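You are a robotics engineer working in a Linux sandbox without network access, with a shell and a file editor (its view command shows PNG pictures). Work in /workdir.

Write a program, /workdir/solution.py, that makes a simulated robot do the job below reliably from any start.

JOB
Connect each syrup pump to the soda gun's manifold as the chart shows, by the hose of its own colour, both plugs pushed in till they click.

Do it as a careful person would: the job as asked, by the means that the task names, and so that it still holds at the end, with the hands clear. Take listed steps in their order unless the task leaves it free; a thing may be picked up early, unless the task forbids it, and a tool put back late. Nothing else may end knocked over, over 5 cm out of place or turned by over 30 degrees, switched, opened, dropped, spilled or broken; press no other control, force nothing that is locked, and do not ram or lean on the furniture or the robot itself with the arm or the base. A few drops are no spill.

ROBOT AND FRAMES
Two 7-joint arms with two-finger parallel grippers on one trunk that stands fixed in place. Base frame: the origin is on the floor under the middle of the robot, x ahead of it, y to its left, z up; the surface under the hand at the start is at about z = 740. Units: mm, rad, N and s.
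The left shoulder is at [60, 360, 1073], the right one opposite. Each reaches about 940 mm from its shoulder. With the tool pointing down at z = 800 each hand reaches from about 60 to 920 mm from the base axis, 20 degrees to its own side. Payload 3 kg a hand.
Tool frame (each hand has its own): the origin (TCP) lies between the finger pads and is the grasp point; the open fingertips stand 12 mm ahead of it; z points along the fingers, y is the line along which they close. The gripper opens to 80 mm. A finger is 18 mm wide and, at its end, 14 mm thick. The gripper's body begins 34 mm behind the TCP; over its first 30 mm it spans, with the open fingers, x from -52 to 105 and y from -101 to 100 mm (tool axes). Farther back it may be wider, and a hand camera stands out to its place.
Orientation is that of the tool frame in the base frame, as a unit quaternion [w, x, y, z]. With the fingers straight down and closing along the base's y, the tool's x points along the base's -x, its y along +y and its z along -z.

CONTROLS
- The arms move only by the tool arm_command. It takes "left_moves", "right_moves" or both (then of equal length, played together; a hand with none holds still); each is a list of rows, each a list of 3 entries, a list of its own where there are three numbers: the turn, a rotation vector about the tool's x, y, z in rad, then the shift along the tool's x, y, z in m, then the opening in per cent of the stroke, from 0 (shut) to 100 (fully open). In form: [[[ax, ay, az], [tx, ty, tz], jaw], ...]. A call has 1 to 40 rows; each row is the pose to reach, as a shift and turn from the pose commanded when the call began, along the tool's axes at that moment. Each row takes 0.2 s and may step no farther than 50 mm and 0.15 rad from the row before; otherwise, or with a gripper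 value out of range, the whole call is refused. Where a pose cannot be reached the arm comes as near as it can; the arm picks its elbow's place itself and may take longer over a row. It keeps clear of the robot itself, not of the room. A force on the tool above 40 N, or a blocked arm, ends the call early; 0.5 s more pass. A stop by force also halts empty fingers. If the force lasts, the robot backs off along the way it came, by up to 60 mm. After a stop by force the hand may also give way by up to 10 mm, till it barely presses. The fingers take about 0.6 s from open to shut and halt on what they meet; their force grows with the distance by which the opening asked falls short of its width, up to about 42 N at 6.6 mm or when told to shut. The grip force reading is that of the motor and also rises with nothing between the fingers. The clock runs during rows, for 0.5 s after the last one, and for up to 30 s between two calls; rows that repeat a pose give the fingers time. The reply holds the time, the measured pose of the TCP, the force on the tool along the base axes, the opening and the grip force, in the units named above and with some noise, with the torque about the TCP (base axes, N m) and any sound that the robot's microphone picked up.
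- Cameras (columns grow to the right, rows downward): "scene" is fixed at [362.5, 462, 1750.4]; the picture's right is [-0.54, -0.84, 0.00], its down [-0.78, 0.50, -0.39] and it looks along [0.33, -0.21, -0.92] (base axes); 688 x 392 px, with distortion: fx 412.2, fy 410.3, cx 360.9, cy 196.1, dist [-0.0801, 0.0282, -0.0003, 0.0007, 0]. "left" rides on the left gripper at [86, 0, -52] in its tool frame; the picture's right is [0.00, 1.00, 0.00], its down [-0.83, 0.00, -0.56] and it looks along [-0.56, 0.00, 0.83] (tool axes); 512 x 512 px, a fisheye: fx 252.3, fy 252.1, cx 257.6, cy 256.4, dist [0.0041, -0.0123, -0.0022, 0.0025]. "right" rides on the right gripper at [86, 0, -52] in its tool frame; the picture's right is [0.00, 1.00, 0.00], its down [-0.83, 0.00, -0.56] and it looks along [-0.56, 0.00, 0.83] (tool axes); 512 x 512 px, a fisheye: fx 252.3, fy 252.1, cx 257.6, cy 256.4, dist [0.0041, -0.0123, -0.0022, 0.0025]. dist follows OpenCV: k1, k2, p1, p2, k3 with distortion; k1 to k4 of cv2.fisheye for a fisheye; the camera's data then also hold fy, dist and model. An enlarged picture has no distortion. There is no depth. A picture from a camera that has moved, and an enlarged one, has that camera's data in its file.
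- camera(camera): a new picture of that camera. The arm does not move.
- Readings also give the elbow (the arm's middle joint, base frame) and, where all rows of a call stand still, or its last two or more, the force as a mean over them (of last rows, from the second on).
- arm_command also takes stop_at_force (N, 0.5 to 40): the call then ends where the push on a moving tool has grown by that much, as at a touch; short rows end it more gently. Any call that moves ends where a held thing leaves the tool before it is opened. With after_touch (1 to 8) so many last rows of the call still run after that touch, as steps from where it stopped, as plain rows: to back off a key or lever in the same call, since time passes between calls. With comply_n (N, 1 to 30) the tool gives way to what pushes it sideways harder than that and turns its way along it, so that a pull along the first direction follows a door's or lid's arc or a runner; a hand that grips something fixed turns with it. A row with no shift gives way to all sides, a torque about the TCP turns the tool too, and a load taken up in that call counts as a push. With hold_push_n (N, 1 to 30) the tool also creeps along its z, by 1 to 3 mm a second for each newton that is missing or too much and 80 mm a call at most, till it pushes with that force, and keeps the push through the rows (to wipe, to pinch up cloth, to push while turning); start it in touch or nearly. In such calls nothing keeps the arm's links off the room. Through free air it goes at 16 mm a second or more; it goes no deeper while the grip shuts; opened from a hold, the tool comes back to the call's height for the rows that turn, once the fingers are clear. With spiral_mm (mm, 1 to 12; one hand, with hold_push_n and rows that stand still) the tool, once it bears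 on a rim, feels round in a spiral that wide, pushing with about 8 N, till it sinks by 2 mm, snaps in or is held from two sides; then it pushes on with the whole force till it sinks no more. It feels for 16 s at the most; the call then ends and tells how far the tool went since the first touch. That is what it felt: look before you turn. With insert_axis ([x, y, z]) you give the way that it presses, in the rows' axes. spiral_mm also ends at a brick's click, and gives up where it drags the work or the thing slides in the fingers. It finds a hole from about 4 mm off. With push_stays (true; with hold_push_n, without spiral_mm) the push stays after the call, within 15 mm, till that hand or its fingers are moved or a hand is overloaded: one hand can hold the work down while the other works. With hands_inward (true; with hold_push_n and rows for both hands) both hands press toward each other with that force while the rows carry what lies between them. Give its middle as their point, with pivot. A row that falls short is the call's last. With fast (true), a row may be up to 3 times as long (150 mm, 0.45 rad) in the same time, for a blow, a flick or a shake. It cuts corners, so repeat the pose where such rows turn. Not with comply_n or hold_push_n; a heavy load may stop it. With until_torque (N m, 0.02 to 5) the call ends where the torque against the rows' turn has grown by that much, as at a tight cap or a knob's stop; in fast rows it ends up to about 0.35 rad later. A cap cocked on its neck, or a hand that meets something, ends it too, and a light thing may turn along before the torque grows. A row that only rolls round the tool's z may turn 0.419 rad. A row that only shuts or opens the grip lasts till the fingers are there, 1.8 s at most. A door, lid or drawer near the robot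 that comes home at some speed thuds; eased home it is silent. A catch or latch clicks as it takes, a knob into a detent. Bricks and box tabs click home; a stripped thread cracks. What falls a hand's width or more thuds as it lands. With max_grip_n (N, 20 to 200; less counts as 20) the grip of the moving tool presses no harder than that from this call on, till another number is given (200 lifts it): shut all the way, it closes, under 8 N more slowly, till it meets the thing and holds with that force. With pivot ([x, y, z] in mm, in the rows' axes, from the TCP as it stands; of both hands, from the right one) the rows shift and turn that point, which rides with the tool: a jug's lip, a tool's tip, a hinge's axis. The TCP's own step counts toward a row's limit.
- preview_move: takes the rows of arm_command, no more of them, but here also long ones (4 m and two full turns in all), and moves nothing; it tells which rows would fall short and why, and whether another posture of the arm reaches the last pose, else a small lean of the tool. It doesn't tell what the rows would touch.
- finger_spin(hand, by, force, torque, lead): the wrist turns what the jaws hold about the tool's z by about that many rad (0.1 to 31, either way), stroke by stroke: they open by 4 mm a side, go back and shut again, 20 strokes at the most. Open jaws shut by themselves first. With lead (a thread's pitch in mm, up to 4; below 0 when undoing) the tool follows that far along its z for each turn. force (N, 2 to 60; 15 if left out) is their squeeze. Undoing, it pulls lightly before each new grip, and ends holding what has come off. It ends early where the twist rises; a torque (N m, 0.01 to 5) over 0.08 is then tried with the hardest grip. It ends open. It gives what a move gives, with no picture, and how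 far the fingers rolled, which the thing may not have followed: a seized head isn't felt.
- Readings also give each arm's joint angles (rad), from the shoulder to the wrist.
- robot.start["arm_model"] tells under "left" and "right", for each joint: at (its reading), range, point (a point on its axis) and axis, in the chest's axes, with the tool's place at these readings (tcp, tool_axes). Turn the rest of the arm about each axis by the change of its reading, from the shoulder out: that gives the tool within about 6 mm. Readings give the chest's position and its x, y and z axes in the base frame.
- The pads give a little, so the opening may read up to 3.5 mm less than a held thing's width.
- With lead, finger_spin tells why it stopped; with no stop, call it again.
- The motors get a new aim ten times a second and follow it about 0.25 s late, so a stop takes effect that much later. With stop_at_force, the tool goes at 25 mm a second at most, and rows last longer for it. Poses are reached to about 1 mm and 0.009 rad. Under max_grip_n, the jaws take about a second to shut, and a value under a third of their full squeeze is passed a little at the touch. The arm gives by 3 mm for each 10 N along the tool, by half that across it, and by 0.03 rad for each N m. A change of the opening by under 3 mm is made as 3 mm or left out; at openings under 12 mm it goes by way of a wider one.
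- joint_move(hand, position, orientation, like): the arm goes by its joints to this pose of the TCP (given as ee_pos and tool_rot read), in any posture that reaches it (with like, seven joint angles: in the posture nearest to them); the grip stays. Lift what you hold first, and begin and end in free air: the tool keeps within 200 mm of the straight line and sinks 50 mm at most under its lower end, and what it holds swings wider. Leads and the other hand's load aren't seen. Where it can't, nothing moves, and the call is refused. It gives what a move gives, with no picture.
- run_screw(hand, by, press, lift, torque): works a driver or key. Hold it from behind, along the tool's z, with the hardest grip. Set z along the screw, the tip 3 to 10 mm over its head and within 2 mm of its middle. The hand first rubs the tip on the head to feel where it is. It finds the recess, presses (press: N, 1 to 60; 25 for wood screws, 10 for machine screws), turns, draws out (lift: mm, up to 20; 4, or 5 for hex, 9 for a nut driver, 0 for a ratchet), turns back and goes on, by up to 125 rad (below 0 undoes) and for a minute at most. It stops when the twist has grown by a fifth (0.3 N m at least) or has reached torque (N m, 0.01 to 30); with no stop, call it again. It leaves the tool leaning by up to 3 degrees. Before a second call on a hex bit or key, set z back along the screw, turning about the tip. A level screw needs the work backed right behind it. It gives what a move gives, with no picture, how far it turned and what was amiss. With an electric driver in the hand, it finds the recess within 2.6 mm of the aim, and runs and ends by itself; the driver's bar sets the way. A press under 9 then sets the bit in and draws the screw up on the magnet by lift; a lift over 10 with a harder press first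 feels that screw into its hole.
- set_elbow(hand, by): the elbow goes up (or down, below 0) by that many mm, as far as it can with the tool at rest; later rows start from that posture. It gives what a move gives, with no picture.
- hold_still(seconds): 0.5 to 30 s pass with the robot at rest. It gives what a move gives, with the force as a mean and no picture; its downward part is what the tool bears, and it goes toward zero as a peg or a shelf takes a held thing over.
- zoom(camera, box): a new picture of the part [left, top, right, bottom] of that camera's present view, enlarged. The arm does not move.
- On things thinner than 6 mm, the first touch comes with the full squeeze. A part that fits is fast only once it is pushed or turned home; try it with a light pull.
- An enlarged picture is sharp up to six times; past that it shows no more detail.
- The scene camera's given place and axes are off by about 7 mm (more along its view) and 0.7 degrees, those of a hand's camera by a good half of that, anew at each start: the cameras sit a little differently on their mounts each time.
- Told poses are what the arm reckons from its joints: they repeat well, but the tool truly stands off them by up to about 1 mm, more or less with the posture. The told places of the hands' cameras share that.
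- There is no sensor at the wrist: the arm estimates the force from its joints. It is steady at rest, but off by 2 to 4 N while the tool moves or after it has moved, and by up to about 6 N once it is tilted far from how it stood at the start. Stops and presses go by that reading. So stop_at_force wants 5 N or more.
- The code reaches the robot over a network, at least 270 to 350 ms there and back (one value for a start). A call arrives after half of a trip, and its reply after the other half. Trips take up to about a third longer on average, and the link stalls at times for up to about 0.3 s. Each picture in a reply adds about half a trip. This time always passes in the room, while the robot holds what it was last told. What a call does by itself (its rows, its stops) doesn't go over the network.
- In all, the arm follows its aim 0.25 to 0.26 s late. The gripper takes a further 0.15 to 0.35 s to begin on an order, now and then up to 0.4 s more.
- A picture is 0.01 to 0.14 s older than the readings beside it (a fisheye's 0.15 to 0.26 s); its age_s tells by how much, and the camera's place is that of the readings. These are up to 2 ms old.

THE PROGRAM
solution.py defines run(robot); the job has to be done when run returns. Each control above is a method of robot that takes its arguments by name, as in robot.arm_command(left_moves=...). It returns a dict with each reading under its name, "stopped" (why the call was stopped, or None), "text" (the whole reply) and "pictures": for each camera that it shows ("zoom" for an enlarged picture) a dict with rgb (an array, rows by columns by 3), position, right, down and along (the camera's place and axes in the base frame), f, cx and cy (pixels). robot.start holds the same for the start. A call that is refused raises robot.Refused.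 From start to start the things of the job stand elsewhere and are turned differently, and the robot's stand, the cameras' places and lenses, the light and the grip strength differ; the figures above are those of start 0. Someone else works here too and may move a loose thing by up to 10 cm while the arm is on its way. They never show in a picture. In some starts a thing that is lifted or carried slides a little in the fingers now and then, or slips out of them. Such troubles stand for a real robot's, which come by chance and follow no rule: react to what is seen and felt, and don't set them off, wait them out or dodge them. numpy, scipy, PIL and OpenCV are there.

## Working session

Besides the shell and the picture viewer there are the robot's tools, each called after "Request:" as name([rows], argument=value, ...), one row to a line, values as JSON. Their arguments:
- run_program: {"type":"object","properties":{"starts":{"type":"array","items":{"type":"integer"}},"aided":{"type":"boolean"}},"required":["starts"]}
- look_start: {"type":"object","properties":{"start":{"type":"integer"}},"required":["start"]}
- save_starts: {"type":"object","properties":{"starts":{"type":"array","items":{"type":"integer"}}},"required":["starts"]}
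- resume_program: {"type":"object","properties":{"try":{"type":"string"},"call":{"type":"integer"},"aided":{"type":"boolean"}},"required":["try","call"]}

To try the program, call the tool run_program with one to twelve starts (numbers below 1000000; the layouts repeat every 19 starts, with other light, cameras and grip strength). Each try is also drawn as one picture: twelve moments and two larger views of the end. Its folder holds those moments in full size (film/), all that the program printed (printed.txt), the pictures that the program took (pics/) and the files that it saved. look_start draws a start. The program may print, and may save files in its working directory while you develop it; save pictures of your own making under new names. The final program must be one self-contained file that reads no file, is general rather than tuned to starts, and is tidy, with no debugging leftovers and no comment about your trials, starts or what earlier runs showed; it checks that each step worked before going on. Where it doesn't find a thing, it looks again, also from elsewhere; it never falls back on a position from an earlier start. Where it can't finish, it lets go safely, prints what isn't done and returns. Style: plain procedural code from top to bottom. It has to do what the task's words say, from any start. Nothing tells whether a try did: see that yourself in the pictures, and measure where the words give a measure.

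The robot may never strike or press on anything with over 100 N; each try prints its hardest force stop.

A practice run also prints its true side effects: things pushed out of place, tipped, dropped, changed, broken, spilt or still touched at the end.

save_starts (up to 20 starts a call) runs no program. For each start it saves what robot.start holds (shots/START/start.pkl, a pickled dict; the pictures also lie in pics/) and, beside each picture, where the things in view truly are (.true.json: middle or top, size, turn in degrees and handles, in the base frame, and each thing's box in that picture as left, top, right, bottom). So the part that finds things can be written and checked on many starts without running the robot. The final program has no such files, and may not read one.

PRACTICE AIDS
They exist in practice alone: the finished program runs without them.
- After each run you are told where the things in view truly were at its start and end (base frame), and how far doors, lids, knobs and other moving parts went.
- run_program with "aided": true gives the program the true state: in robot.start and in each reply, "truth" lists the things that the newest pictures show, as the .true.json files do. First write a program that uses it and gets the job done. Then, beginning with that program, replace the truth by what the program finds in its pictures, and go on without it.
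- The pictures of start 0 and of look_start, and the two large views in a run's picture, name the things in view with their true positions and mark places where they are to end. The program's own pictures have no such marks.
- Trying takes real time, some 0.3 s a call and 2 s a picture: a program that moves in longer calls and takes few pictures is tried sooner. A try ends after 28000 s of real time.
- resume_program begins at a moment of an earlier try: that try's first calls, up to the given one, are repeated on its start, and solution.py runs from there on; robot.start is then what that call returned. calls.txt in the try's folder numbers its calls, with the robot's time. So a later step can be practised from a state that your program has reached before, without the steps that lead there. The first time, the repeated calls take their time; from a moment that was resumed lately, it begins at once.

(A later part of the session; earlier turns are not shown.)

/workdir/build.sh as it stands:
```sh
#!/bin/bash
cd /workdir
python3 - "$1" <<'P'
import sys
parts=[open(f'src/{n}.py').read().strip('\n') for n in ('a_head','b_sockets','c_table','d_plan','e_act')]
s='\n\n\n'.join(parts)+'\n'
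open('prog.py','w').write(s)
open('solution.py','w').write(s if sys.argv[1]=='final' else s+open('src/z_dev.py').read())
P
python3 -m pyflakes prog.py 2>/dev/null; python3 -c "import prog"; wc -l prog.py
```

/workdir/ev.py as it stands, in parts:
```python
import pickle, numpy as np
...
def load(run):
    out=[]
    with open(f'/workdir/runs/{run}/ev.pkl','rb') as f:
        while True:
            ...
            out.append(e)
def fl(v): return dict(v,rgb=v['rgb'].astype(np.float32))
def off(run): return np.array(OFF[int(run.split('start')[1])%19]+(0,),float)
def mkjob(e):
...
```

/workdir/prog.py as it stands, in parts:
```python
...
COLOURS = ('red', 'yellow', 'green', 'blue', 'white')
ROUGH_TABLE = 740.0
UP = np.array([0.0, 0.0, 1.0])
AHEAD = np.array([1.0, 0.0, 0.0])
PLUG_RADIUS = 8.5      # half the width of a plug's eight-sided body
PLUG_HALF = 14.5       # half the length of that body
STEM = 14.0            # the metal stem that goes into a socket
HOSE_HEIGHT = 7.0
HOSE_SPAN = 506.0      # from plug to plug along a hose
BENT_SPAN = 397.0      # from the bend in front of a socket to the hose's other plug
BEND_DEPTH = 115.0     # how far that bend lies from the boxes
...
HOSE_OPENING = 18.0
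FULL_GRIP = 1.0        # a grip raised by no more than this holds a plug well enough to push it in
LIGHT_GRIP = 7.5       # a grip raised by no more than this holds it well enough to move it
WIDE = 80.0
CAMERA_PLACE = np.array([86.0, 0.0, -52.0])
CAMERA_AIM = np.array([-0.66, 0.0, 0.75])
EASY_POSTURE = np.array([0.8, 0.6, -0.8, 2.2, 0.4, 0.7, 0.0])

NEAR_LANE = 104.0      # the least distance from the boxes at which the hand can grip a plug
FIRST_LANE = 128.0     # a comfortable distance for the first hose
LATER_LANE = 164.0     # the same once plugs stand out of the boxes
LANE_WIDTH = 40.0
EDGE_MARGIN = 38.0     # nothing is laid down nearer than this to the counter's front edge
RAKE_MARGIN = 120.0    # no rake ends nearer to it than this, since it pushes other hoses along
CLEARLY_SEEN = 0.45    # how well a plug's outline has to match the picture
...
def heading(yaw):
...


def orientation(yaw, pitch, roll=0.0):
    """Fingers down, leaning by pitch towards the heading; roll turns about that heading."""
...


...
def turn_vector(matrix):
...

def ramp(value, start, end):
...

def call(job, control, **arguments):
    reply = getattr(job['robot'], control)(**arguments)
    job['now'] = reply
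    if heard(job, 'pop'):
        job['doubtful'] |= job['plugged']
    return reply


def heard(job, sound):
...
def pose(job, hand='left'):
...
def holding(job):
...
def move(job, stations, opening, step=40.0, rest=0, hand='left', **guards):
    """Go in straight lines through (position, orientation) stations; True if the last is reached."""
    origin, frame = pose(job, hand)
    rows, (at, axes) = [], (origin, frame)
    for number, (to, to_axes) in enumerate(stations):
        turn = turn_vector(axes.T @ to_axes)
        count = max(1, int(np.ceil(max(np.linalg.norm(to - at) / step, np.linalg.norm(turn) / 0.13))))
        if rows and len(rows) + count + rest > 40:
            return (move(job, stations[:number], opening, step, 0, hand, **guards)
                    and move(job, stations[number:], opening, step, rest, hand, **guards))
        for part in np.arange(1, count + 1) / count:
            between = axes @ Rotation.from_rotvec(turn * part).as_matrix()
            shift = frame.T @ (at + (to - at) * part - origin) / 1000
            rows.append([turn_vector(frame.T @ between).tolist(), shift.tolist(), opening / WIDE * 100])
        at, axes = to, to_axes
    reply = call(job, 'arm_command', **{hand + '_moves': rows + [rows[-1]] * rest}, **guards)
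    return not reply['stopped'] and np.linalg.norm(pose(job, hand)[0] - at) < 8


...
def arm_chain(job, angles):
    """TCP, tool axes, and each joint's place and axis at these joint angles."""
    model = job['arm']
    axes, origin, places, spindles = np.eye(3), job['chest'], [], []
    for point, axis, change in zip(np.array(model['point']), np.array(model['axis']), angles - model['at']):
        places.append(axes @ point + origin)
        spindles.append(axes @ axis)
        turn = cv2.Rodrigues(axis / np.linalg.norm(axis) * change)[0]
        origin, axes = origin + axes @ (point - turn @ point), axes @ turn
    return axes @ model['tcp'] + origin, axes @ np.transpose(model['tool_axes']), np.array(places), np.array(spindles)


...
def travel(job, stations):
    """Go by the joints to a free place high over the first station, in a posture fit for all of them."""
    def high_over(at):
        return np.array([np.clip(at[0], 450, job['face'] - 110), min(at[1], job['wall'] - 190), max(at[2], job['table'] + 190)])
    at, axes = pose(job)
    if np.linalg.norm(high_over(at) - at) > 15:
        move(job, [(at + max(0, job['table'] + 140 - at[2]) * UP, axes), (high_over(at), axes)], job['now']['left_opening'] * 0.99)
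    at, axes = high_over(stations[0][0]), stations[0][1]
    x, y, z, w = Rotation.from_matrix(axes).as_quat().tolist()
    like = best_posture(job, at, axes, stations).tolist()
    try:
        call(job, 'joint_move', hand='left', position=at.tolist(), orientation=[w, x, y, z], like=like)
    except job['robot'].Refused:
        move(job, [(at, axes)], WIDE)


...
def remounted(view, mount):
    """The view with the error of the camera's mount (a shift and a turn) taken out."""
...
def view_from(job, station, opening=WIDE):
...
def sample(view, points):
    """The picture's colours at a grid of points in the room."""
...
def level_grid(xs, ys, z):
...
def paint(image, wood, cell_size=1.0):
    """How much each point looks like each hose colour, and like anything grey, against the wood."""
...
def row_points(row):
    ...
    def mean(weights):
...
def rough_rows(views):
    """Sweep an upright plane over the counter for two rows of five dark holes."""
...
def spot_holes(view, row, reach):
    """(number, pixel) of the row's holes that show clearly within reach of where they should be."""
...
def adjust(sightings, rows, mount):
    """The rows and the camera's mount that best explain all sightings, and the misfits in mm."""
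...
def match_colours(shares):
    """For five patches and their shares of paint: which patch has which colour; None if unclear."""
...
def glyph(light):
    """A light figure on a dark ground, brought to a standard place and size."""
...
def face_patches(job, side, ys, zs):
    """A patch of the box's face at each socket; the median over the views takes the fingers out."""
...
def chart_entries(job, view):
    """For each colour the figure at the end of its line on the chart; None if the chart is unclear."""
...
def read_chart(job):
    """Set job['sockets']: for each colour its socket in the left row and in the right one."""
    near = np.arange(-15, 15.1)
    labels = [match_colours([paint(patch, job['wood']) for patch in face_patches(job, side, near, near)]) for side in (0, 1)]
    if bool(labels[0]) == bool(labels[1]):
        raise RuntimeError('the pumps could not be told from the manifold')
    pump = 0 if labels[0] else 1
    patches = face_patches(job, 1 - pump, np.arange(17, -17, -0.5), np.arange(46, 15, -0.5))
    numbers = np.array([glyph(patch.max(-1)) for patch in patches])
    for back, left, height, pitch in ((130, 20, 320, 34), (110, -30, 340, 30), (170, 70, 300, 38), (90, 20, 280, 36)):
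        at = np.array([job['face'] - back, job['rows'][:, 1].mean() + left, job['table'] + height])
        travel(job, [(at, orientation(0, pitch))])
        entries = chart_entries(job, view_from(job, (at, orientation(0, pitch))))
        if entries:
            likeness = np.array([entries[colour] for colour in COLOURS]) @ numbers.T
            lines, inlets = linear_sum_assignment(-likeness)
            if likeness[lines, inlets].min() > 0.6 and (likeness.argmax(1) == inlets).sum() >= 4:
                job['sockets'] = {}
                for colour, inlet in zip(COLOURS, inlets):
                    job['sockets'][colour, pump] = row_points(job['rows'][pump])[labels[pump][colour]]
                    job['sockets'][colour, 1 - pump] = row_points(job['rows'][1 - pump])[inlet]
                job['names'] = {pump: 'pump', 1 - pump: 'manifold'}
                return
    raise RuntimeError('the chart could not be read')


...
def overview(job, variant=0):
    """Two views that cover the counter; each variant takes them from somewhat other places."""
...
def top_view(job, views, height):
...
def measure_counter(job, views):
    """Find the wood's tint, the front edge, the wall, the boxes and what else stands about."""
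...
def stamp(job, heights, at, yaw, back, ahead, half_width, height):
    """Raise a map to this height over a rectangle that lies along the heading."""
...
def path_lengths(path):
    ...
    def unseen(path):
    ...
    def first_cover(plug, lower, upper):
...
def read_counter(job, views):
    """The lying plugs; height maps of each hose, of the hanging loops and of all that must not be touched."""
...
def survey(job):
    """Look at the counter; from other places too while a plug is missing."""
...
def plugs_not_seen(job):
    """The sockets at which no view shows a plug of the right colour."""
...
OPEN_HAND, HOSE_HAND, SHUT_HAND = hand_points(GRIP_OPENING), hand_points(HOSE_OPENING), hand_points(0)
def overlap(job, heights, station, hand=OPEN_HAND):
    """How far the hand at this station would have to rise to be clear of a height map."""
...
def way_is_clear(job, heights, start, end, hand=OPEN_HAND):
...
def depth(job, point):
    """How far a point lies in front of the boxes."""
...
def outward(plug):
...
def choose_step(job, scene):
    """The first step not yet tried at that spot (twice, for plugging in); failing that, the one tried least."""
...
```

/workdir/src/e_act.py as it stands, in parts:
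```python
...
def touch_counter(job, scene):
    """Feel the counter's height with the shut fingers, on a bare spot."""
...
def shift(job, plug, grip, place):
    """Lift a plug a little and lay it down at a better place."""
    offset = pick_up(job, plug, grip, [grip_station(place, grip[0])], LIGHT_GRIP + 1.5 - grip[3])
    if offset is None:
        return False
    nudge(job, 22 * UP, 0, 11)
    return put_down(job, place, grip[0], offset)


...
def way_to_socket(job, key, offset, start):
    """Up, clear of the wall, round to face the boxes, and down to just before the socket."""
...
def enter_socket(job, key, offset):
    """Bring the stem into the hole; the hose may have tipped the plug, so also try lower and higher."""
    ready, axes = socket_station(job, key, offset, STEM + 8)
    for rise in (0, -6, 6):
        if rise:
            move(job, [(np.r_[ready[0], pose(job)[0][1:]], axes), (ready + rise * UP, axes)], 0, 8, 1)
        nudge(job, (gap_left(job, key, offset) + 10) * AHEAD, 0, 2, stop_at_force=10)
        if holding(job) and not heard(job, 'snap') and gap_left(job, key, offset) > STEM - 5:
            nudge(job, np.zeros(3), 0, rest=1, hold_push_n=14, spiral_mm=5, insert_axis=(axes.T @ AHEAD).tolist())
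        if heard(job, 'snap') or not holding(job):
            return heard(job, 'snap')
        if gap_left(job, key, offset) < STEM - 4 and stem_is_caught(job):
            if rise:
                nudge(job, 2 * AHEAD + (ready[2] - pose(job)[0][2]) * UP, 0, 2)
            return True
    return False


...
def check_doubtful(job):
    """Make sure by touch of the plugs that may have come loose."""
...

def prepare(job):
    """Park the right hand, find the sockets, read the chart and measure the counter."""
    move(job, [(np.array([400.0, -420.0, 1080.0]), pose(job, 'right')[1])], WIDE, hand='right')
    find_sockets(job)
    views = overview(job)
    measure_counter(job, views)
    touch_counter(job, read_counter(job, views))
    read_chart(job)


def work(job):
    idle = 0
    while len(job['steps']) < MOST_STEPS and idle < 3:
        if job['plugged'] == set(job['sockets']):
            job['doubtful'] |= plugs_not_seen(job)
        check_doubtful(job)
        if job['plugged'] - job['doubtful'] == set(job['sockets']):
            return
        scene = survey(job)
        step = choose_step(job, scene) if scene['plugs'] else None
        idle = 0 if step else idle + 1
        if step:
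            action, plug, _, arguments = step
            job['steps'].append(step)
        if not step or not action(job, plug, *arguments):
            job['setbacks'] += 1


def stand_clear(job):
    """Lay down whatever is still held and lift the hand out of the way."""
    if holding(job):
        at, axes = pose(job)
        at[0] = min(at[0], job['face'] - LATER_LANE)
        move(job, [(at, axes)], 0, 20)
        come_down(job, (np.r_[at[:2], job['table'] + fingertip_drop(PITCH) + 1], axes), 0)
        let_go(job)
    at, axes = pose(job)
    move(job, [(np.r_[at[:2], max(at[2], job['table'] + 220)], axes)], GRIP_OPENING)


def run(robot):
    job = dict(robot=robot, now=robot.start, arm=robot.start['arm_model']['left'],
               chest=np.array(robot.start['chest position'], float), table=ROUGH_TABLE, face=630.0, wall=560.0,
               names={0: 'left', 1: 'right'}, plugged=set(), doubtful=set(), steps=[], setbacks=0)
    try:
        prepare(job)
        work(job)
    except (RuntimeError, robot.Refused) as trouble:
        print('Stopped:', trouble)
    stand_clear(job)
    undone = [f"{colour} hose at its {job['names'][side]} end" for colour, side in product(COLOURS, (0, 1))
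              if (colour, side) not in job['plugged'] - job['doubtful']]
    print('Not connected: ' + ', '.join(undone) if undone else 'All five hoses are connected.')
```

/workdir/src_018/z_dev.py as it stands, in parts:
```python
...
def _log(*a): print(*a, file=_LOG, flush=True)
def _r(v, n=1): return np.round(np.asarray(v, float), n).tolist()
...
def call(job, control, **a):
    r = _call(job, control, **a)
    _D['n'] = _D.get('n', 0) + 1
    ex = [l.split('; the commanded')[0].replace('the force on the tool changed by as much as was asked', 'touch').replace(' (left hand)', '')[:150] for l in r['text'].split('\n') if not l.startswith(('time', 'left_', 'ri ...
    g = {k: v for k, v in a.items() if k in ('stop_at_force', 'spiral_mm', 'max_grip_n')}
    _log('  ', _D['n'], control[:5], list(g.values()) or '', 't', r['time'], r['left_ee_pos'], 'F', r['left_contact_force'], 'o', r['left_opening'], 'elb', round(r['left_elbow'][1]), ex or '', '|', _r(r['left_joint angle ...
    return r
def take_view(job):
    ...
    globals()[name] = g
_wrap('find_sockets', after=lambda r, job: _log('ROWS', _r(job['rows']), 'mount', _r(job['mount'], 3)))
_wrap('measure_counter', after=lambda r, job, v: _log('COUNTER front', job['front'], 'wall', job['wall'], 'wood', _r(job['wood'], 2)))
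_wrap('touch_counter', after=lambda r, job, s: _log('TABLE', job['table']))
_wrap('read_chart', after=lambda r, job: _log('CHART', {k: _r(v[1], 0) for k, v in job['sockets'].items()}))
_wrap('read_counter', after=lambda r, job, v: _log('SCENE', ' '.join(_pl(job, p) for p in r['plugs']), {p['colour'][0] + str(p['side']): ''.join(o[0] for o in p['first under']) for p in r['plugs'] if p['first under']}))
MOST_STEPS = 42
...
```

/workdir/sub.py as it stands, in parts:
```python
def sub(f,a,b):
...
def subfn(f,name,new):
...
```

```bash
cd /workdir && cat runs/01[39]_*/log.txt | grep -oE ' o -?[0-9.]+' | awk '{print $2}' | sort -g | sed -n '1p;$p'; awk 'length>120' prog.py | wc -l; awk 'length>130' prog.py | wc -l; cat sub.py; cat > u16.py <<'P'
import glob,sys,numpy as np, prog as P
from ev import *
from scipy.optimize import linear_sum_assignment as lsa
for d in sorted(glob.glob('runs/01[39]_*')):
    E=load(d[5:]); job=mkjob(E[-1])
    cal=[fl(e['view']) for e in E if 'calibrate' in e['who']]
    ch=[fl(e['view']) for e in E if 'read_chart' in e['who']]
    job['face_views']=[cal[-8:-4],cal[-4:]]
    near=np.arange(-15,15.1); m=[]
    for side in (0,1):
        sh=[P.paint(p,job['wood']) for p in P.face_patches(job,side,near,near)]
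        t=np.array([[p[c].mean() for c in P.COLOURS[:4]] for p in sh]); t=np.c_[t,0.3-t.max(1)]
        c,p=lsa(-t.T); m.append(round(float(t[p,c].min()),2))
    numbers=np.array([P.glyph(p.max(-1)) for p in P.face_patches(job,1,np.arange(17,-17,-.5),np.arange(46,15,-.5))])
    rec=[]
    mc=P.match_colours
    def spy(sh):
        t=np.array([[p[c].mean() for c in P.COLOURS[:4]] for p in sh]); t=np.c_[t,0.3-t.max(1)]
        c,p=lsa(-t.T); rec.append(round(float(t[p,c].min()),2)); return mc(sh)
    P.match_colours=spy
    en=P.chart_entries(job,P.remounted(ch[-1],job['mount'])); P.match_colours=mc
    L=np.array([en[c] for c in P.COLOURS])@numbers.T; a,b=lsa(-L); L2=L.copy(); L2[a,b]=-1
    print(d[-3:],'calib views',len(cal),'chart views',len(ch),'labels',m,'lines',rec,'like',round(L[a,b].min(),2),'lead',round((L[a,b]-L2.max(1)).min(),2),b+1)
P
python3 u16.py
```

```text
0.0
80.1
25
5
def sub(f,a,b):
    f='/workdir/src/'+f+'.py'
    s=open(f).read(); assert s.count(a)==1,(f,a,s.count(a)); open(f,'w').write(s.replace(a,b))
def subfn(f,name,new):
    import re
    f='/workdir/src/'+f+'.py'
    s=open(f).read(); i=s.index('def '+name+'(')
    m=re.search(r'\n\n\n(?=\S)',s[i:]); j=i+m.start() if m else len(s)
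    open(f,'w').write(s[:i]+new.strip('\n')+(s[j:] if m else '\n'))
114 calib views 8 chart views 1 labels [0.3, 0.0] lines [0.3] like 0.9 lead 0.2 [2 1 4 5 3]
115 calib views 8 chart views 1 labels [0.3, 0.0] lines [0.3] like 0.9 lead 0.16 [2 1 4 5 3]
116 calib views 8 chart views 1 labels [0.3, 0.0] lines [0.3] like 0.86 lead 0.2 [2 1 4 5 3]
117 calib views 8 chart views 1 labels [0.3, 0.0] lines [0.3] like 0.93 lead 0.13 [2 1 4 5 3]
118 calib views 8 chart views 1 labels [0.3, 0.0] lines [0.3] like 0.88 lead 0.08 [2 1 4 5 3]
121 calib views 8 chart views 1 labels [0.3, 0.0] lines [0.3] like 0.95 lead 0.17 [2 1 4 5 3]
126 calib views 8 chart views 1 labels [0.3, 0.0] lines [0.3] like 0.96 lead 0.22 [2 1 4 5 3]
127 calib views 8 chart views 1 labels [0.3, 0.0] lines [0.3] like 0.91 lead 0.12 [2 1 4 5 3]
128 calib views 8 chart views 1 labels [0.3, 0.0] lines [0.3] like 0.9 lead 0.16 [2 1 4 5 3]
129 calib views 8 chart views 1 labels [0.3, 0.0] lines [0.3] like 0.94 lead 0.19 [2 1 4 5 3]
131 calib views 8 chart views 1 labels [0.3, 0.0] lines [0.3] like 0.82 lead 0.11 [2 1 4 5 3]
132 calib views 8 chart views 1 labels [0.3, 0.0] lines [0.3] like 0.93 lead 0.23 [2 1 4 5 3]
194 calib views 16 chart views 1 labels [0.3, 0.0] lines [0.3] like 0.91 lead 0.17 [2 1 4 5 3]
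195 calib views 8 chart views 1 labels [0.3, 0.0] lines [0.3] like 0.93 lead 0.19 [2 1 4 5 3]
196 calib views 8 chart views 1 labels [0.3, 0.0] lines [0.3] like 0.94 lead 0.12 [2 1 4 5 3]
197 calib views 8 chart views 1 labels [0.3, 0.0] lines [0.3] like 0.89 lead 0.18 [2 1 4 5 3]
198 calib views 8 chart views 1 labels [0.3, 0.0] lines [0.3] like 0.91 lead 0.15 [2 1 4 5 3]
199 calib views 8 chart views 1 labels [0.3, 0.0] lines [0.3] like 0.95 lead 0.18 [2 1 4 5 3]
200 calib views 8 chart views 1 labels [0.3, 0.0] lines [0.3] like 0.92 lead 0.21 [2 1 4 5 3]
201 calib views 8 chart views 1 labels [0.3, 0.0] lines [0.3] like 0.94 lead 0.16 [2 1 4 5 3]
202 calib views 8 chart views 1 labels [0.3, 0.0] lines [0.3] like 0.9 lead 0.2 [2 1 4 5 3]
205 calib views 8 chart views 1 labels [0.3, 0.0] lines [0.3] like 0.9 lead 0.15 [2 1 4 5 3]
206 calib views 8 chart views 1 labels [0.3, 0.0] lines [0.3] like 0.96 lead 0.18 [2 1 4 5 3]
207 calib views 8 chart views 1 labels [0.3, 0.0] lines [0.3] like 0.93 lead 0.17 [2 1 4 5 3]
```

```bash
cd /workdir && cat > u17.py <<'P'
import glob,sys,numpy as np, prog as P
from ev import *
for d in sorted(glob.glob('runs/01[39]_*')):
    E=load(d[5:]); fs=[fl(e['view']) for e in E if 'find_sockets' in e['who']]
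    for k in range(0,len(fs),10):
        views=[P.remounted(v,np.zeros(6)) for v in fs[k:k+2]]; cal=fs[k+2:k+10]
        rows=P.rough_rows(views); r0=rows.copy(); mount=np.zeros(6); S=[]; n=[]
        for i,v in enumerate(cal):
            S.append((v,i//4,P.spot_holes(P.remounted(v,mount),rows[i//4],17))); n.append(len(S[-1][2]))
            rows,mount,_=P.adjust(S,rows,mount)
        for reach in (9,4):
            S=[(v,s,P.spot_holes(P.remounted(v,mount),rows[s],reach)) for v in views+cal for s in (0,1)]
            rows,mount,mis=P.adjust(S,rows,mount)
        whole=[sum(len(sp)==5 for _,s,sp in S if s==side) for side in (0,1)]
        print(d[-3:],k,n,whole,round(mis.std(),2),'rough err',np.round(r0-rows).astype(int).tolist())
P
python3 u17.py
```

```text
114 0 [5, 5, 5, 5, 5, 5, 5, 5] [4, 5] 0.21 rough err [[6, -1, -10, 2], [0, -6, -9, 0]]
115 0 [5, 5, 5, 5, 5, 5, 5, 5] [4, 5] 0.31 rough err [[3, -4, -11, 0], [6, -3, -10, 0]]
116 0 [5, 5, 5, 5, 5, 5, 5, 5] [6, 6] 0.13 rough err [[5, 4, -10, 0], [10, 0, -10, 0]]
117 0 [5, 5, 5, 5, 5, 5, 5, 5] [5, 5] 0.22 rough err [[2, 0, -1, 0], [2, -1, 1, 0]]
118 0 [5, 5, 5, 5, 5, 5, 5, 5] [6, 6] 0.17 rough err [[-5, -7, -1, 0], [0, -4, 0, 0]]
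121 0 [5, 5, 5, 5, 5, 5, 5, 5] [6, 6] 0.37 rough err [[-4, -4, 2, 0], [-3, -4, 3, 0]]
126 0 [5, 5, 5, 5, 4, 5, 5, 5] [5, 5] 0.44 rough err [[-5, -1, 2, 0], [-15, 0, 10, 0]]
127 0 [5, 5, 5, 5, 5, 5, 5, 5] [5, 5] 0.26 rough err [[7, -2, -10, 0], [12, -5, -9, 0]]
128 0 [5, 5, 5, 5, 5, 5, 5, 5] [6, 6] 0.18 rough err [[-5, -7, 10, 0], [-1, -4, 10, 0]]
129 0 [5, 5, 5, 5, 5, 5, 5, 5] [6, 6] 0.15 rough err [[0, 0, 2, 0], [0, -3, 4, 0]]
131 0 [5, 5, 5, 5, 5, 5, 5, 5] [6, 6] 0.24 rough err [[1, -7, 0, 0], [-1, -8, 3, 0]]
132 0 [5, 5, 5, 5, 5, 5, 5, 5] [6, 6] 0.16 rough err [[-5, 3, 1, 0], [-5, 4, 0, 0]]
194 0 [5, 5, 5, 5, 5, 5, 5, 5] [6, 6] 0.61 rough err [[-4, -5, -2, 0], [-4, -4, 0, 0]]
194 10 [5, 5, 5, 5, 5, 5, 5, 5] [6, 6] 0.25 rough err [[-4, -10, -2, 0], [1, -7, -4, 0]]
195 0 [5, 5, 5, 5, 5, 5, 5, 5] [4, 5] 0.13 rough err [[-4, -2, 0, -2], [-5, 1, -2, 0]]
196 0 [5, 5, 5, 5, 5, 5, 5, 5] [6, 6] 0.16 rough err [[1, 1, -3, 0], [0, 2, 0, 0]]
197 0 [5, 5, 5, 5, 5, 5, 5, 5] [6, 6] 0.46 rough err [[1, 7, 2, 0], [0, 9, 0, 0]]
198 0 [5, 5, 5, 5, 5, 5, 5, 5] [6, 6] 0.18 rough err [[-6, -2, -2, 0], [-6, 4, -2, 0]]
199 0 [5, 5, 5, 5, 5, 5, 5, 5] [5, 6] 0.15 rough err [[-5, 4, 0, 0], [-6, 5, 2, 0]]
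200 0 [5, 5, 5, 5, 5, 5, 5, 5] [6, 6] 0.2 rough err [[6, 3, -9, 0], [0, 0, -3, 0]]
201 0 [5, 5, 5, 5, 5, 5, 5, 5] [6, 6] 0.2 rough err [[-1, 2, -5, 0], [-1, 1, -2, 0]]
202 0 [5, 5, 5, 5, 5, 5, 5, 5] [6, 6] 0.15 rough err [[6, 1, 4, 0], [0, 0, 4, 0]]
205 0 [5, 5, 5, 5, 5, 5, 5, 5] [6, 6] 0.15 rough err [[-4, 1, 0, 0], [0, 1, 0, 0]]
206 0 [5, 5, 5, 5, 5, 5, 5, 5] [6, 6] 0.16 rough err [[11, 2, -10, 0], [1, -3, -2, 0]]
207 0 [5, 5, 5, 5, 5, 5, 5, 5] [6, 6] 0.14 rough err [[-9, -4, 2, 0], [-4, -1, -2, 0]]
```

```bash
cd /workdir && cat > u18.py <<'P'
import glob,sys,numpy as np, prog as P
from ev import *
for d in ['019_start194','019_start197','013_start126','013_start121','013_start115']:
    E=load(d); fs=[fl(e['view']) for e in E if 'find_sockets' in e['who']]
    for k in range(0,len(fs),10):
        views=[P.remounted(v,np.zeros(6)) for v in fs[k:k+2]]; cal=fs[k+2:k+10]
        rows=P.rough_rows(views); mount=np.zeros(6); S=[]
        for i,v in enumerate(cal):
            S.append((v,i//4,P.spot_holes(P.remounted(v,mount),rows[i//4],17)))
            rows,mount,_=P.adjust(S,rows,mount)
        for reach in (9,4):
            S=[(v,s,P.spot_holes(P.remounted(v,mount),rows[s],reach)) for v in views+cal for s in (0,1)]
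            rows,mount,mis=P.adjust(S,rows,mount)
        i=0;o=[]
        for j,(v,s,sp) in enumerate(S):
            if sp:
                m=mis[i:i+2*len(sp)].reshape(-1,2); i+=2*len(sp); o.append(f'{j//2}/{s}:{len(sp)}:{np.sqrt((m**2).mean()):.1f}({m[:,0].mean():+.1f}{m[:,1].mean():+.1f})')
        print(d[-3:],k,round(mis.std(),2),round(np.median(abs(mis)),2),np.round(rows-np.r_[off(d),0],1).tolist(),'\n   ',' '.join(o))
P
python3 u18.py
```

```text
194 0 0.61 0.29 [[779.3, 419.1, 790.0, 44.0], [778.7, 134.3, 790.5, 39.9]] 
    0/0:5:0.7(+0.8-0.5) 0/1:5:0.5(+0.6-0.1) 1/0:5:1.5(-1.5+1.4) 1/1:5:0.9(-1.2+0.1) 2/0:5:0.2(-0.1-0.1) 2/1:3:0.4(-0.0+0.5) 3/0:5:0.2(-0.0-0.0) 4/0:5:0.2(-0.1-0.2) 5/0:5:0.5(-0.1+0.7) 6/0:3:0.5(+0.5-0.4) 6/1:5:0.2(-0.1+0.2) 7/0:3:0.7(+0.6-0.8) 7/1:5:0.4(+0.0-0.5) 8/1:5:0.2(+0.1-0.3) 9/1:5:0.5(+0.5+0.4)
194 10 0.25 0.18 [[778.9, 419.6, 789.9, 44.0], [779.3, 134.6, 790.1, 40.0]] 
    0/0:5:0.1(-0.0+0.1) 0/1:5:0.3(-0.1+0.3) 1/0:5:0.3(-0.1-0.2) 1/1:5:0.3(+0.4+0.0) 2/0:5:0.2(-0.0-0.3) 2/1:3:0.2(-0.2-0.2) 3/0:5:0.2(+0.3+0.1) 4/0:5:0.1(-0.0+0.0) 5/0:5:0.2(+0.1+0.2) 6/0:3:0.3(-0.2+0.4) 6/1:5:0.3(-0.3+0.2) 7/1:5:0.4(+0.1-0.6) 8/1:5:0.2(+0.0-0.2) 9/1:5:0.2(-0.1+0.2)
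197 0 0.46 0.23 [[778.9, 420.5, 790.3, 44.0], [780.1, 135.4, 789.9, 40.0]] 
    0/0:5:0.2(+0.1+0.2) 0/1:5:0.2(+0.1-0.2) 1/0:5:0.2(-0.2+0.1) 1/1:5:0.2(+0.2-0.2) 2/0:5:0.4(+0.2+0.5) 2/1:3:0.3(-0.1+0.4) 3/0:5:0.3(+0.1-0.3) 4/0:5:0.5(-0.6+0.4) 5/0:5:0.6(+0.2-0.8) 6/0:3:0.3(+0.0-0.5) 6/1:5:0.3(-0.0-0.4) 7/1:5:0.7(+0.1+1.0) 8/1:5:0.5(-0.1+0.7) 9/1:5:0.9(-0.0-1.3)
126 0 0.44 0.21 [[779.7, 420.9, 789.9, 43.9], [780.2, 136.1, 789.9, 40.0]] 
    0/0:5:0.1(+0.1-0.1) 0/1:3:0.2(+0.3+0.0) 1/0:3:0.1(+0.0-0.1) 1/1:5:0.2(+0.3-0.1) 2/0:5:0.5(-0.6-0.1) 2/1:3:0.6(-0.8-0.0) 3/0:5:0.4(+0.4+0.3) 4/0:5:0.3(+0.2-0.3) 5/0:5:0.1(-0.0+0.1) 6/0:4:1.2(-1.6+0.5) 6/1:5:0.6(-0.8-0.1) 7/0:3:0.4(+0.4-0.4) 7/1:5:0.3(+0.3+0.2) 8/1:5:0.2(+0.3+0.0) 9/1:5:0.1(-0.0+0.0)
121 0 0.37 0.26 [[779.3, 418.1, 790.0, 43.9], [777.9, 133.6, 790.7, 39.9]] 
    0/0:5:0.2(+0.3+0.0) 0/1:5:0.3(+0.2+0.3) 1/0:5:0.3(-0.4-0.2) 1/1:5:0.3(-0.2+0.2) 2/0:5:0.6(+0.5-0.7) 2/1:3:0.6(+0.1-0.8) 3/0:5:0.2(-0.1+0.1) 4/0:5:0.4(-0.5-0.2) 5/0:5:0.5(+0.1+0.7) 6/0:3:0.4(+0.3+0.3) 6/1:5:0.4(+0.1+0.5) 7/1:5:0.4(-0.2-0.5) 8/1:5:0.1(-0.0-0.1) 9/1:5:0.3(-0.0+0.0)
115 0 0.31 0.21 [[777.1, 421.6, 790.6, 43.9], [778.8, 137.0, 790.3, 40.0]] 
    0/0:4:0.4(+0.4+0.4) 0/1:3:0.5(+0.6+0.2) 1/0:4:0.3(-0.4+0.1) 1/1:5:0.2(+0.1-0.1) 2/0:5:0.2(-0.1-0.3) 2/1:3:0.3(-0.2-0.3) 3/0:5:0.1(+0.2-0.1) 3/1:3:0.7(-0.8+0.4) 4/0:5:0.3(+0.1-0.4) 5/0:5:0.3(+0.1+0.4) 6/0:3:0.3(-0.4+0.1) 6/1:5:0.3(-0.4+0.3) 7/0:3:0.1(+0.0-0.0) 7/1:5:0.3(-0.1-0.3) 8/1:5:0.2(+0.2+0.1) 9/1:5:0.2(-0.0-0.3)
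```

```bash
cd /workdir && cp -r src src_019 && python3 - <<'P'
from sub import sub, subfn
# --- head
sub('a_head', """ROUGH_TABLE = 740.0
""", """ROUGH_TABLE = 740.0    # the counter's height until it has been felt
""")
sub('a_head', """FULL_GRIP = 1.0 """, """WIDE = 80.0
FULL_GRIP = 1.0 """)
sub('a_head', """move it
WIDE = 80.0
""", """move it

""")
sub('a_head', """EASY_POSTURE = np.array([0.8, 0.6, -0.8, 2.2, 0.4, 0.7, 0.0])
""", """EASY_POSTURE = np.array([0.8, 0.6, -0.8, 2.2, 0.4, 0.7, 0.0])
PARKED = np.array([400.0, -420.0, 1080.0])                         # where the right hand waits
LOOKOUTS = ((450, 320, 960), (400, 260, 1020), (500, 380, 990))    # from where to search for the sockets
MOST_ROWS = 40
""")
sub('a_head', """def call(job, control, **arguments):
    reply = getattr(job['robot'], control)(**arguments)
    job['now'] = reply
    if heard(job, 'pop'):
        job['doubtful'] |= job['plugged']
    return reply
""", """def call(job, control, **arguments):
    \"\"\"Use a control and keep its readings; a pop means that some plug may have come out.\"\"\"
    job['now'] = control(**arguments)
    if heard(job, 'pop'):
        job['doubtful'] |= job['plugged']
    return job['now']
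""")
sub('a_head', """    rows, (at, axes) = [], (origin, frame)
    for number, (to, to_axes) in enumerate(stations):
        turn = turn_vector(axes.T @ to_axes)
        count = max(1, int(np.ceil(max(np.linalg.norm(to - at) / step, np.linalg.norm(turn) / 0.13))))
        if rows and len(rows) + count + rest > 40:
""", """    rows, at, axes = [], origin, frame
    jaw = float(np.clip(opening / WIDE * 100, 0, 100))
    for number, (to, to_axes) in enumerate(stations):
        turn = turn_vector(axes.T @ to_axes)
        count = np.ceil(max(np.linalg.norm(to - at) / step, np.linalg.norm(turn) / 0.13))
        count = int(np.clip(count, 1, MOST_ROWS - rest))
        if rows and len(rows) + count + rest > MOST_ROWS:
""")
sub('a_head', "shift.tolist(), opening / WIDE * 100])", "shift.tolist(), jaw])")
sub('a_head', "call(job, 'arm_command', **", "call(job, job['robot'].arm_command, **")
sub('a_head', """    return axes @ model['tcp'] + origin, axes @ np.transpose(model['tool_axes']), np.array(places), np.array(spindles)
""", """    tool_axes = axes @ np.transpose(model['tool_axes'])
    return axes @ model['tcp'] + origin, tool_axes, np.array(places), np.array(spindles)
""")
sub('a_head', """        return np.array([np.clip(at[0], 450, job['face'] - 110), min(at[1], job['wall'] - 190), max(at[2], job['table'] + 190)])
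    at, axes = pose(job)
    if np.linalg.norm(high_over(at) - at) > 15:
        move(job, [(at + max(0, job['table'] + 140 - at[2]) * UP, axes), (high_over(at), axes)], job['now']['left_opening'] * 0.99)
""", """        return np.array([np.clip(at[0], 450, job['face'] - 110), min(at[1], job['wall'] - 190),
                         max(at[2], job['table'] + 190)])
    at, axes = pose(job)
    if np.linalg.norm(high_over(at) - at) > 15:
        raised = at + max(0, job['table'] + 140 - at[2]) * UP
        move(job, [(raised, axes), (high_over(at), axes)], job['now']['left_opening'] * 0.99)
""")
sub('a_head', "call(job, 'joint_move', hand", "call(job, job['robot'].joint_move, hand")

# --- sockets and chart
subfn('b_sockets', 'calibrate', '''
def calibrate(job, rows, views, farther):
    """Look at both rows from several sides and distances; True if that fixes them and the camera's mount."""
    looks = (((235, 0, 27, 0), (300, 35, 15, 0), (235, 0, -3, 0), (235, 10, 22, 25)),
             ((235, 0, 27, 0), (300, -35, 15, 0), (235, 0, 22, -25), (260, 35, 22, 15)))
    mount, sightings = np.zeros(6), []
    job['face_views'] = [[], []]

    def facing(row, distance, *angles):
        axes = orientation(*angles)
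        return row[:3] - axes @ ((distance + farther) * CAMERA_AIM + CAMERA_PLACE), axes
    for side in (0, 1):
        travel(job, [facing(rows[side], *look) for look in looks[side]])
        for look in looks[side]:
            move(job, [facing(rows[side], *look)], WIDE, rest=1)
            view = take_view(job)
            job['face_views'][side].append(view)
            sightings.append((view, side, spot_holes(remounted(view, mount), rows[side], 17)))
            rows, mount, _ = adjust(sightings, rows, mount)
    for reach in (9, 4):
        sightings = [(view, side, spot_holes(remounted(view, mount), rows[side], reach))
                     for view in views + sum(job['face_views'], []) for side in (0, 1)]
        rows, mount, misfits = adjust(sightings, rows, mount)
    job['rows'], job['mount'], job['face'] = rows, mount, rows[:, 0].mean()
    whole = [sum(len(spots) == 5 for _, s, spots in sightings if s == side) for side in (0, 1)]
    return min(whole) >= 3 and misfits.std() < 0.8
''')
subfn('b_sockets', 'find_sockets', '''
def find_sockets(job, attempt):
    """Search for both rows from one lookout, then measure them from close by; True if that worked."""
    x, y, z = LOOKOUTS[attempt]
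    stations = [(np.array([x, y - aside, z], float), orientation(0, 14)) for aside in (0, 190)]
    # Until the boxes and the wall have been seen, the arm stays well short of where they could be.
    job.update(face=630.0, wall=560.0, mount=np.zeros(6))
    travel(job, stations)
    views = [view_from(job, station) for station in stations]
    rows = rough_rows(views)
    if rows is None:
        return False
    job['face'], job['wall'] = rows[:, 0].min(), row_points(rows[0])[0, 1] + 100
    return calibrate(job, rows, views, 10 * attempt)
''')
sub('b_sockets', '''"""Set job['sockets']: for each colour its socket in the left row and in the right one."""''',
    '''"""Set job['sockets'], for each colour its socket in the left row and in the right one; True if that worked."""''')
sub('b_sockets', """        raise RuntimeError('the pumps could not be told from the manifold')
""", """        return False
""")
sub('b_sockets', """                return
    raise RuntimeError('the chart could not be read')""", """                return True
    return False""")

# --- the job
subfn('e_act', 'prepare', '''
def prepare(job):
    """Park the right hand, find the sockets, measure the counter and read the chart."""
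    move(job, [(PARKED, pose(job, 'right')[1])], WIDE, hand='right')
    for attempt in range(len(LOOKOUTS)):
        if find_sockets(job, attempt):
            views = overview(job)
            measure_counter(job, views)
            touch_counter(job, read_counter(job, views))
            if read_chart(job):
                return
    raise RuntimeError('the sockets or the chart could not be made out')


def carry_out(job, step):
    """Do a step; True if it worked."""
    action, plug, _, arguments = step
    job['steps'].append(step)
    try:
        return action(job, plug, *arguments)
    except job['robot'].Refused:
        stand_clear(job)
        return False
''')
subfn('e_act', 'work', '''
def work(job):
    """Look, choose a step and do it, till every plug has clicked and is seen in its socket."""
    idle = 0
    while len(job['steps']) < MOST_STEPS and idle < 3:
        if job['plugged'] == set(job['sockets']):
            job['doubtful'] |= plugs_not_seen(job)
        check_doubtful(job)
        if job['plugged'] - job['doubtful'] == set(job['sockets']):
            return
        scene = survey(job)
        step = choose_step(job, scene) if scene['plugs'] else None
        idle = 0 if step else idle + 1
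        if not step or not carry_out(job, step):
            job['setbacks'] += 1
''')
s=open('src/e_act.py').read()
i=s.index('def stand_clear'); j=s.index('def run(')
clear=s[i:j]; s=s[:i]+s[j:]
s=s.replace('def prepare(job):', clear+'def prepare(job):')
s=s.replace("table=ROUGH_TABLE, face=630.0, wall=560.0,\n","table=ROUGH_TABLE,\n")
s=s.replace("except (RuntimeError, robot.Refused) as trouble:","except (RuntimeError, ValueError, IndexError, robot.Refused) as trouble:")
open('src/e_act.py','w').write(s)

z=open('src/z_dev.py').read()
z=z.replace("control[:5]","('joint' if 'like' in a else 'arm_c')").replace("lambda r, job: _log('ROWS', _r(job['rows']), 'mount'","lambda r, job, n: _log('ROWS', r, _r(job.get('rows', 0)), 'mount'").replace("for k, v in job['sockets'].items()}))","for k, v in job.get('sockets', {}).items()}))")
open('src/z_dev.py','w').write(z)
P
./build.sh final; awk 'length>120 {print FILENAME": "FNR": "$0}' src/[a-e]*.py
```

```text
1325 prog.py
src/b_sockets.py: 157:     up, across = np.meshgrid(np.arange(380, -60, -1.0), job['rows'][:, 1].mean() + np.arange(420, -320, -1.0), indexing='ij')
src/b_sockets.py: 169:             lines = [{c: shares[c][rows, max(0, cols.start - 270):cols.start] for c in COLOURS} for rows, cols in column]
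src/b_sockets.py: 178:     labels = [match_colours([paint(patch, job['wood']) for patch in face_patches(job, side, near, near)]) for side in (0, 1)]
src/c_table.py: 42:     job['counter'] = (xs > job['front'])[:, None] & (xs < job['face'] + 25)[:, None] & (ys < job['wall'] - 5) & ~job['boxes']
src/c_table.py: 48:     corners = np.array([at + a * along + b * half_width * across for a, b in ((-back, 1), (ahead, 1), (ahead, -1), (-back, -1))])
src/c_table.py: 162:     body = level_grid(job['xs'], job['ys'], job['table'] + PLUG_RADIUS)[parts == 1 + np.bincount(parts[seen] - 1).argmax()]
src/c_table.py: 163:     anchor = job['sockets'][colour, 1 - free[0]] - 10 * AHEAD if len(free) == 1 else body[body[:, 1].argsort()[len(body) // 2]]
src/c_table.py: 167:         plug.update(colour=colour, side=free[0] if len(free) == 1 else int(plug['at'][1] < anchor[1]), path=paths[0, k + 1][::-1])
src/c_table.py: 168:     best = min(plugs, key=lambda plug: unseen(plug['path']) / 60 - path_lengths(plug['path'])[-1] / 1000 - plug['score'])
src/c_table.py: 190:         covers = [(other, first_cover(plug, plug['colour'], other), first_cover(plug, other, plug['colour'])) for other in paths]
src/c_table.py: 205:     arch = HOSE_HEIGHT / 2 + (job['rows'][0, 2] - job['table'] - HOSE_HEIGHT / 2) * ramp(job['face'] - job['xs'], 190, 50)[:, None]
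src/c_table.py: 206:     low, high, aloft = [{name: share * job['counter'] for name, share in paint(top_view(job, views, height), job['wood']).items()}
src/c_table.py: 218:                 stamp(job, heights, plug['at'], plug['yaw'], PLUG_HALF + 1, PLUG_HALF + 1, PLUG_RADIUS + 1, 2 * PLUG_RADIUS)
src/c_table.py: 228:     things = cv2.morphologyEx((grey > 0.35).astype(np.uint8), cv2.MORPH_OPEN, cv2.getStructuringElement(cv2.MORPH_ELLIPSE, (21, 21)))
src/c_table.py: 256:             if paint(sample(view, level_grid(x + offsets, y + offsets, z)), job['wood'])[key[0]][34:47, 35:46].mean() > 0.7:
src/d_plan.py: 79:     return plug['score'] <= CLEARLY_SEEN or plug['at'][0] < job['front'] + 4 or not -40 < outward(plug) * plug['yaw'] < 140
src/d_plan.py: 189:         goal = min(depth(job, point) + wanted, max(lane + 35, depth(job, point) + 60), job['face'] - job['front'] - RAKE_MARGIN)
src/d_plan.py: 195:             if overlap(job, heights, (start, axes), SHUT_HAND) <= 0 and way_is_clear(job, scene['fixed'], (start, axes), (end, axes), SHUT_HAND):
src/d_plan.py: 238:     y = job['sockets'][plug['colour'], plug['side']][1] + outward(other) * np.sqrt(BENT_SPAN ** 2 - (lane - BEND_DEPTH) ** 2)
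src/e_act.py: 74:     patch = np.r_[at[:2], job['table'] + HOSE_HEIGHT / 2] + offsets[:, None, None] * axes[:, 0] + offsets[:, None] * axes[:, 1]
src/e_act.py: 190:         at = [max(plug['at'][0], job['front'] + EDGE_MARGIN + 15), np.clip(y, job['rows'][1, 1] - 200, job['wall'] - 55), plug['at'][2]]
src/e_act.py: 206:     if (move(job, way_to_socket(job, key, offset, pose(job)), 0, 25, 1) and holding(job) and enter_socket(job, key, offset)
```

```bash
cd /workdir && python3 - <<'P'
from sub import sub
sub('b_sockets', """    up, across = np.meshgrid(np.arange(380, -60, -1.0), job['rows'][:, 1].mean() + np.arange(420, -320, -1.0), indexing='ij')
""", """    across, up = np.meshgrid(job['rows'][:, 1].mean() + np.arange(420, -320, -1.0), np.arange(380, -60, -1.0))
""")
sub('b_sockets', """            lines = [{c: shares[c][rows, max(0, cols.start - 270):cols.start] for c in COLOURS} for rows, cols in column]
            order = match_colours(lines)
""", """            order = match_colours([{c: shares[c][rows, max(0, cols.start - 270):cols.start] for c in COLOURS}
                                   for rows, cols in column])
""")
sub('b_sockets', """for patch in face_patches(job, side, near, near)]) for side in (0, 1)]
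""", """for patch in face_patches(job, side, near, near)])
              for side in (0, 1)]
""")
sub('c_table', """    job['counter'] = (xs > job['front'])[:, None] & (xs < job['face'] + 25)[:, None] & (ys < job['wall'] - 5) & ~job['boxes']
""", """    job['counter'] = np.outer((xs > job['front']) & (xs < job['face'] + 25), ys < job['wall'] - 5) & ~job['boxes']
""")
sub('c_table', """    along, across = heading(yaw), heading(yaw + 90)
    corners = np.array([at + a * along + b * half_width * across for a, b in ((-back, 1), (ahead, 1), (ahead, -1), (-back, -1))])
""", """    along, across = heading(yaw), half_width * heading(yaw + 90)
    corners = np.array([at + a * along + b * across for a, b in ((-back, 1), (ahead, 1), (ahead, -1), (-back, -1))])
""")
sub('c_table', """    body = level_grid(job['xs'], job['ys'], job['table'] + PLUG_RADIUS)[parts == 1 + np.bincount(parts[seen] - 1).argmax()]
    anchor = job['sockets'][colour, 1 - free[0]] - 10 * AHEAD if len(free) == 1 else body[body[:, 1].argsort()[len(body) // 2]]
""", """    largest = 1 + np.bincount(parts[seen] - 1).argmax()
    body = level_grid(job['xs'], job['ys'], job['table'] + PLUG_RADIUS)[parts == largest]
    middle = body[body[:, 1].argsort()[len(body) // 2]]
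    anchor = job['sockets'][colour, 1 - free[0]] - 10 * AHEAD if len(free) == 1 else middle
""")
sub('c_table', """        plug.update(colour=colour, side=free[0] if len(free) == 1 else int(plug['at'][1] < anchor[1]), path=paths[0, k + 1][::-1])
    best = min(plugs, key=lambda plug: unseen(plug['path']) / 60 - path_lengths(plug['path'])[-1] / 1000 - plug['score'])
""", """        side = free[0] if len(free) == 1 else int(plug['at'][1] < anchor[1])
        plug.update(colour=colour, side=side, path=paths[0, k + 1][::-1])
    best = min(plugs, key=lambda p: unseen(p['path']) / 60 - path_lengths(p['path'])[-1] / 1000 - p['score'])
""")
sub('c_table', """first_cover(plug, other, plug['colour'])) for other in paths]
""", """first_cover(plug, other, plug['colour']))
                  for other in paths]
""")
sub('c_table', """    arch = HOSE_HEIGHT / 2 + (job['rows'][0, 2] - job['table'] - HOSE_HEIGHT / 2) * ramp(job['face'] - job['xs'], 190, 50)[:, None]
    low, high, aloft = [{name: share * job['counter'] for name, share in paint(top_view(job, views, height), job['wood']).items()}
                        for height in (HOSE_HEIGHT / 2, PLUG_RADIUS, arch)]
""", """    def shares_at(height):
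        shares = paint(top_view(job, views, height), job['wood'])
        return {name: share * job['counter'] for name, share in shares.items()}
    arch = np.interp(job['face'] - job['xs'], (50, 190), (job['rows'][0, 2] - job['table'], HOSE_HEIGHT / 2))[:, None]
    low, high, aloft = shares_at(HOSE_HEIGHT / 2), shares_at(PLUG_RADIUS), shares_at(arch)
""")
sub('c_table', """            for plug in plugs:
                stamp(job, heights, plug['at'], plug['yaw'], PLUG_HALF + 11, PLUG_HALF + STEM + 1, 6, 13.5)
                stamp(job, heights, plug['at'], plug['yaw'], PLUG_HALF + 1, PLUG_HALF + 1, PLUG_RADIUS + 1, 2 * PLUG_RADIUS)
""", """            for at, yaw in [(plug['at'], plug['yaw']) for plug in plugs]:
                stamp(job, heights, at, yaw, PLUG_HALF + 11, PLUG_HALF + STEM + 1, 6, 13.5)
                stamp(job, heights, at, yaw, PLUG_HALF + 1, PLUG_HALF + 1, PLUG_RADIUS + 1, 2 * PLUG_RADIUS)
""")
sub('c_table', """    xs, ys = job['xs'], job['ys']
    things = cv2.morphologyEx((grey > 0.35).astype(np.uint8), cv2.MORPH_OPEN, cv2.getStructuringElement(cv2.MORPH_ELLIPSE, (21, 21)))
""", """    \"\"\"Height map of the bar tools, the boxes, the wall and the plugs that stand in their sockets.\"\"\"
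    xs, ys = job['xs'], job['ys']
    disc = cv2.getStructuringElement(cv2.MORPH_ELLIPSE, (21, 21))
    things = cv2.morphologyEx((grey > 0.35).astype(np.uint8), cv2.MORPH_OPEN, disc)
""")
sub('c_table', """            if paint(sample(view, level_grid(x + offsets, y + offsets, z)), job['wood'])[key[0]][34:47, 35:46].mean() > 0.7:
""", """            share = paint(sample(view, level_grid(x + offsets, y + offsets, z)), job['wood'])[key[0]]
            if share[34:47, 35:46].mean() > 0.7:
""")
sub('d_plan', """    return plug['score'] <= CLEARLY_SEEN or plug['at'][0] < job['front'] + 4 or not -40 < outward(plug) * plug['yaw'] < 140
""", """    return (plug['score'] <= CLEARLY_SEEN or plug['at'][0] < job['front'] + 4
            or not -40 < outward(plug) * plug['yaw'] < 140)
""")
sub('d_plan', """max(lane + 35, depth(job, point) + 60), job['face'] - job['front'] - RAKE_MARGIN)
""", """max(lane + 35, depth(job, point) + 60),
                   job['face'] - job['front'] - RAKE_MARGIN)
""")
sub('d_plan', """            if overlap(job, heights, (start, axes), SHUT_HAND) <= 0 and way_is_clear(job, scene['fixed'], (start, axes), (end, axes), SHUT_HAND):
""", """            if (overlap(job, heights, (start, axes), SHUT_HAND) <= 0
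                    and way_is_clear(job, scene['fixed'], (start, axes), (end, axes), SHUT_HAND)):
""")
sub('d_plan', """    y = job['sockets'][plug['colour'], plug['side']][1] + outward(other) * np.sqrt(BENT_SPAN ** 2 - (lane - BEND_DEPTH) ** 2)
""", """    reach = np.sqrt(BENT_SPAN ** 2 - (lane - BEND_DEPTH) ** 2)
    y = job['sockets'][plug['colour'], plug['side']][1] + outward(other) * reach
""")
sub('e_act', """    offsets = np.arange(-30, 31.0)
    patch = np.r_[at[:2], job['table'] + HOSE_HEIGHT / 2] + offsets[:, None, None] * axes[:, 0] + offsets[:, None] * axes[:, 1]
""", """    middle, offsets = np.r_[at[:2], job['table'] + HOSE_HEIGHT / 2], np.arange(-30, 31.0)
    patch = middle + offsets[:, None, None] * axes[:, 0] + offsets[:, None] * axes[:, 1]
""")
sub('e_act', """        y = job['sockets'][plug['colour'], plug['side']][1] + outward(plug) * (HOSE_SPAN - BENT_SPAN + 25)
        at = [max(plug['at'][0], job['front'] + EDGE_MARGIN + 15), np.clip(y, job['rows'][1, 1] - 200, job['wall'] - 55), plug['at'][2]]
        plug = dict(plug, at=np.array(at), yaw=90 * outward(plug))
""", """        x = max(plug['at'][0], job['front'] + EDGE_MARGIN + 15)
        y = job['sockets'][plug['colour'], plug['side']][1] + outward(plug) * (HOSE_SPAN - BENT_SPAN + 25)
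        y = np.clip(y, job['rows'][1, 1] - 200, job['wall'] - 55)
        plug = dict(plug, at=np.array([x, y, plug['at'][2]]), yaw=90 * outward(plug))
""")
sub('e_act', """    if (move(job, way_to_socket(job, key, offset, pose(job)), 0, 25, 1) and holding(job) and enter_socket(job, key, offset)
            and (push_home""", """    arrived = move(job, way_to_socket(job, key, offset, pose(job)), 0, 25, 1) and holding(job)
    if (arrived and enter_socket(job, key, offset)
            and (push_home""")
P
./build.sh final; awk 'length>120 {print FILENAME": "FNR": "$0}' src/[a-e]*.py
python3 - <<'P'
parts=[open(f'/workdir/src_019/{n}.py').read().strip('\n') for n in ('a_head','b_sockets','c_table','d_plan','e_act')]
open('/workdir/prog_old.py','w').write('\n\n\n'.join(parts)+'\n')
P
cat > u19.py <<'P'
import sys,numpy as np, prog as N, prog_old as O
from ev import *
from multiprocessing import Pool
def one(run):
    E=load(run); S=[e for e in E if 'survey' in e['who']]; bad=n=0
    for a,b in list(zip(S[::2],S[1::2]))[::3]:
        out=[]
        for P in (O,N):
            job=mkjob(b); views=[P.remounted(fl(e['view']),job['mount']) for e in (a,b)]
            sc=P.read_counter(job,views); st=P.choose_step(job,sc)
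            out.append((st[0].__name__,st[1]['colour'],st[1]['side'],np.round(st[2],1).tolist(),round(float(sc['fixed'].sum()))))
        n+=1; bad+=out[0]!=out[1]
    ch=[e for e in E if 'read_chart' in e['who']][-1]; job=mkjob(ch); v=N.remounted(fl(ch['view']),job['mount'])
    a,b=O.chart_entries(job,v),N.chart_entries(job,v)
    ov=[N.remounted(fl(e['view']),job['mount']) for e in E if 'overview' in e['who']][:2]
    j1,j2=mkjob(ch),mkjob(ch); O.measure_counter(j1,ov); N.measure_counter(j2,ov)
    return run,n,bad,all(np.allclose(a[c],b[c]) for c in a),(j1['counter']==j2['counter']).all()
print(*Pool(4).map(one,['019_start194','019_start199','019_start202','013_start118']),sep='\n')
P
python3 u19.py
```

```text
1341 prog.py
('019_start194', 8, 0, True, np.True_)
('019_start199', 8, 0, True, np.True_)
('019_start202', 8, 0, True, np.True_)
('013_start118', 12, 0, True, np.True_)
```

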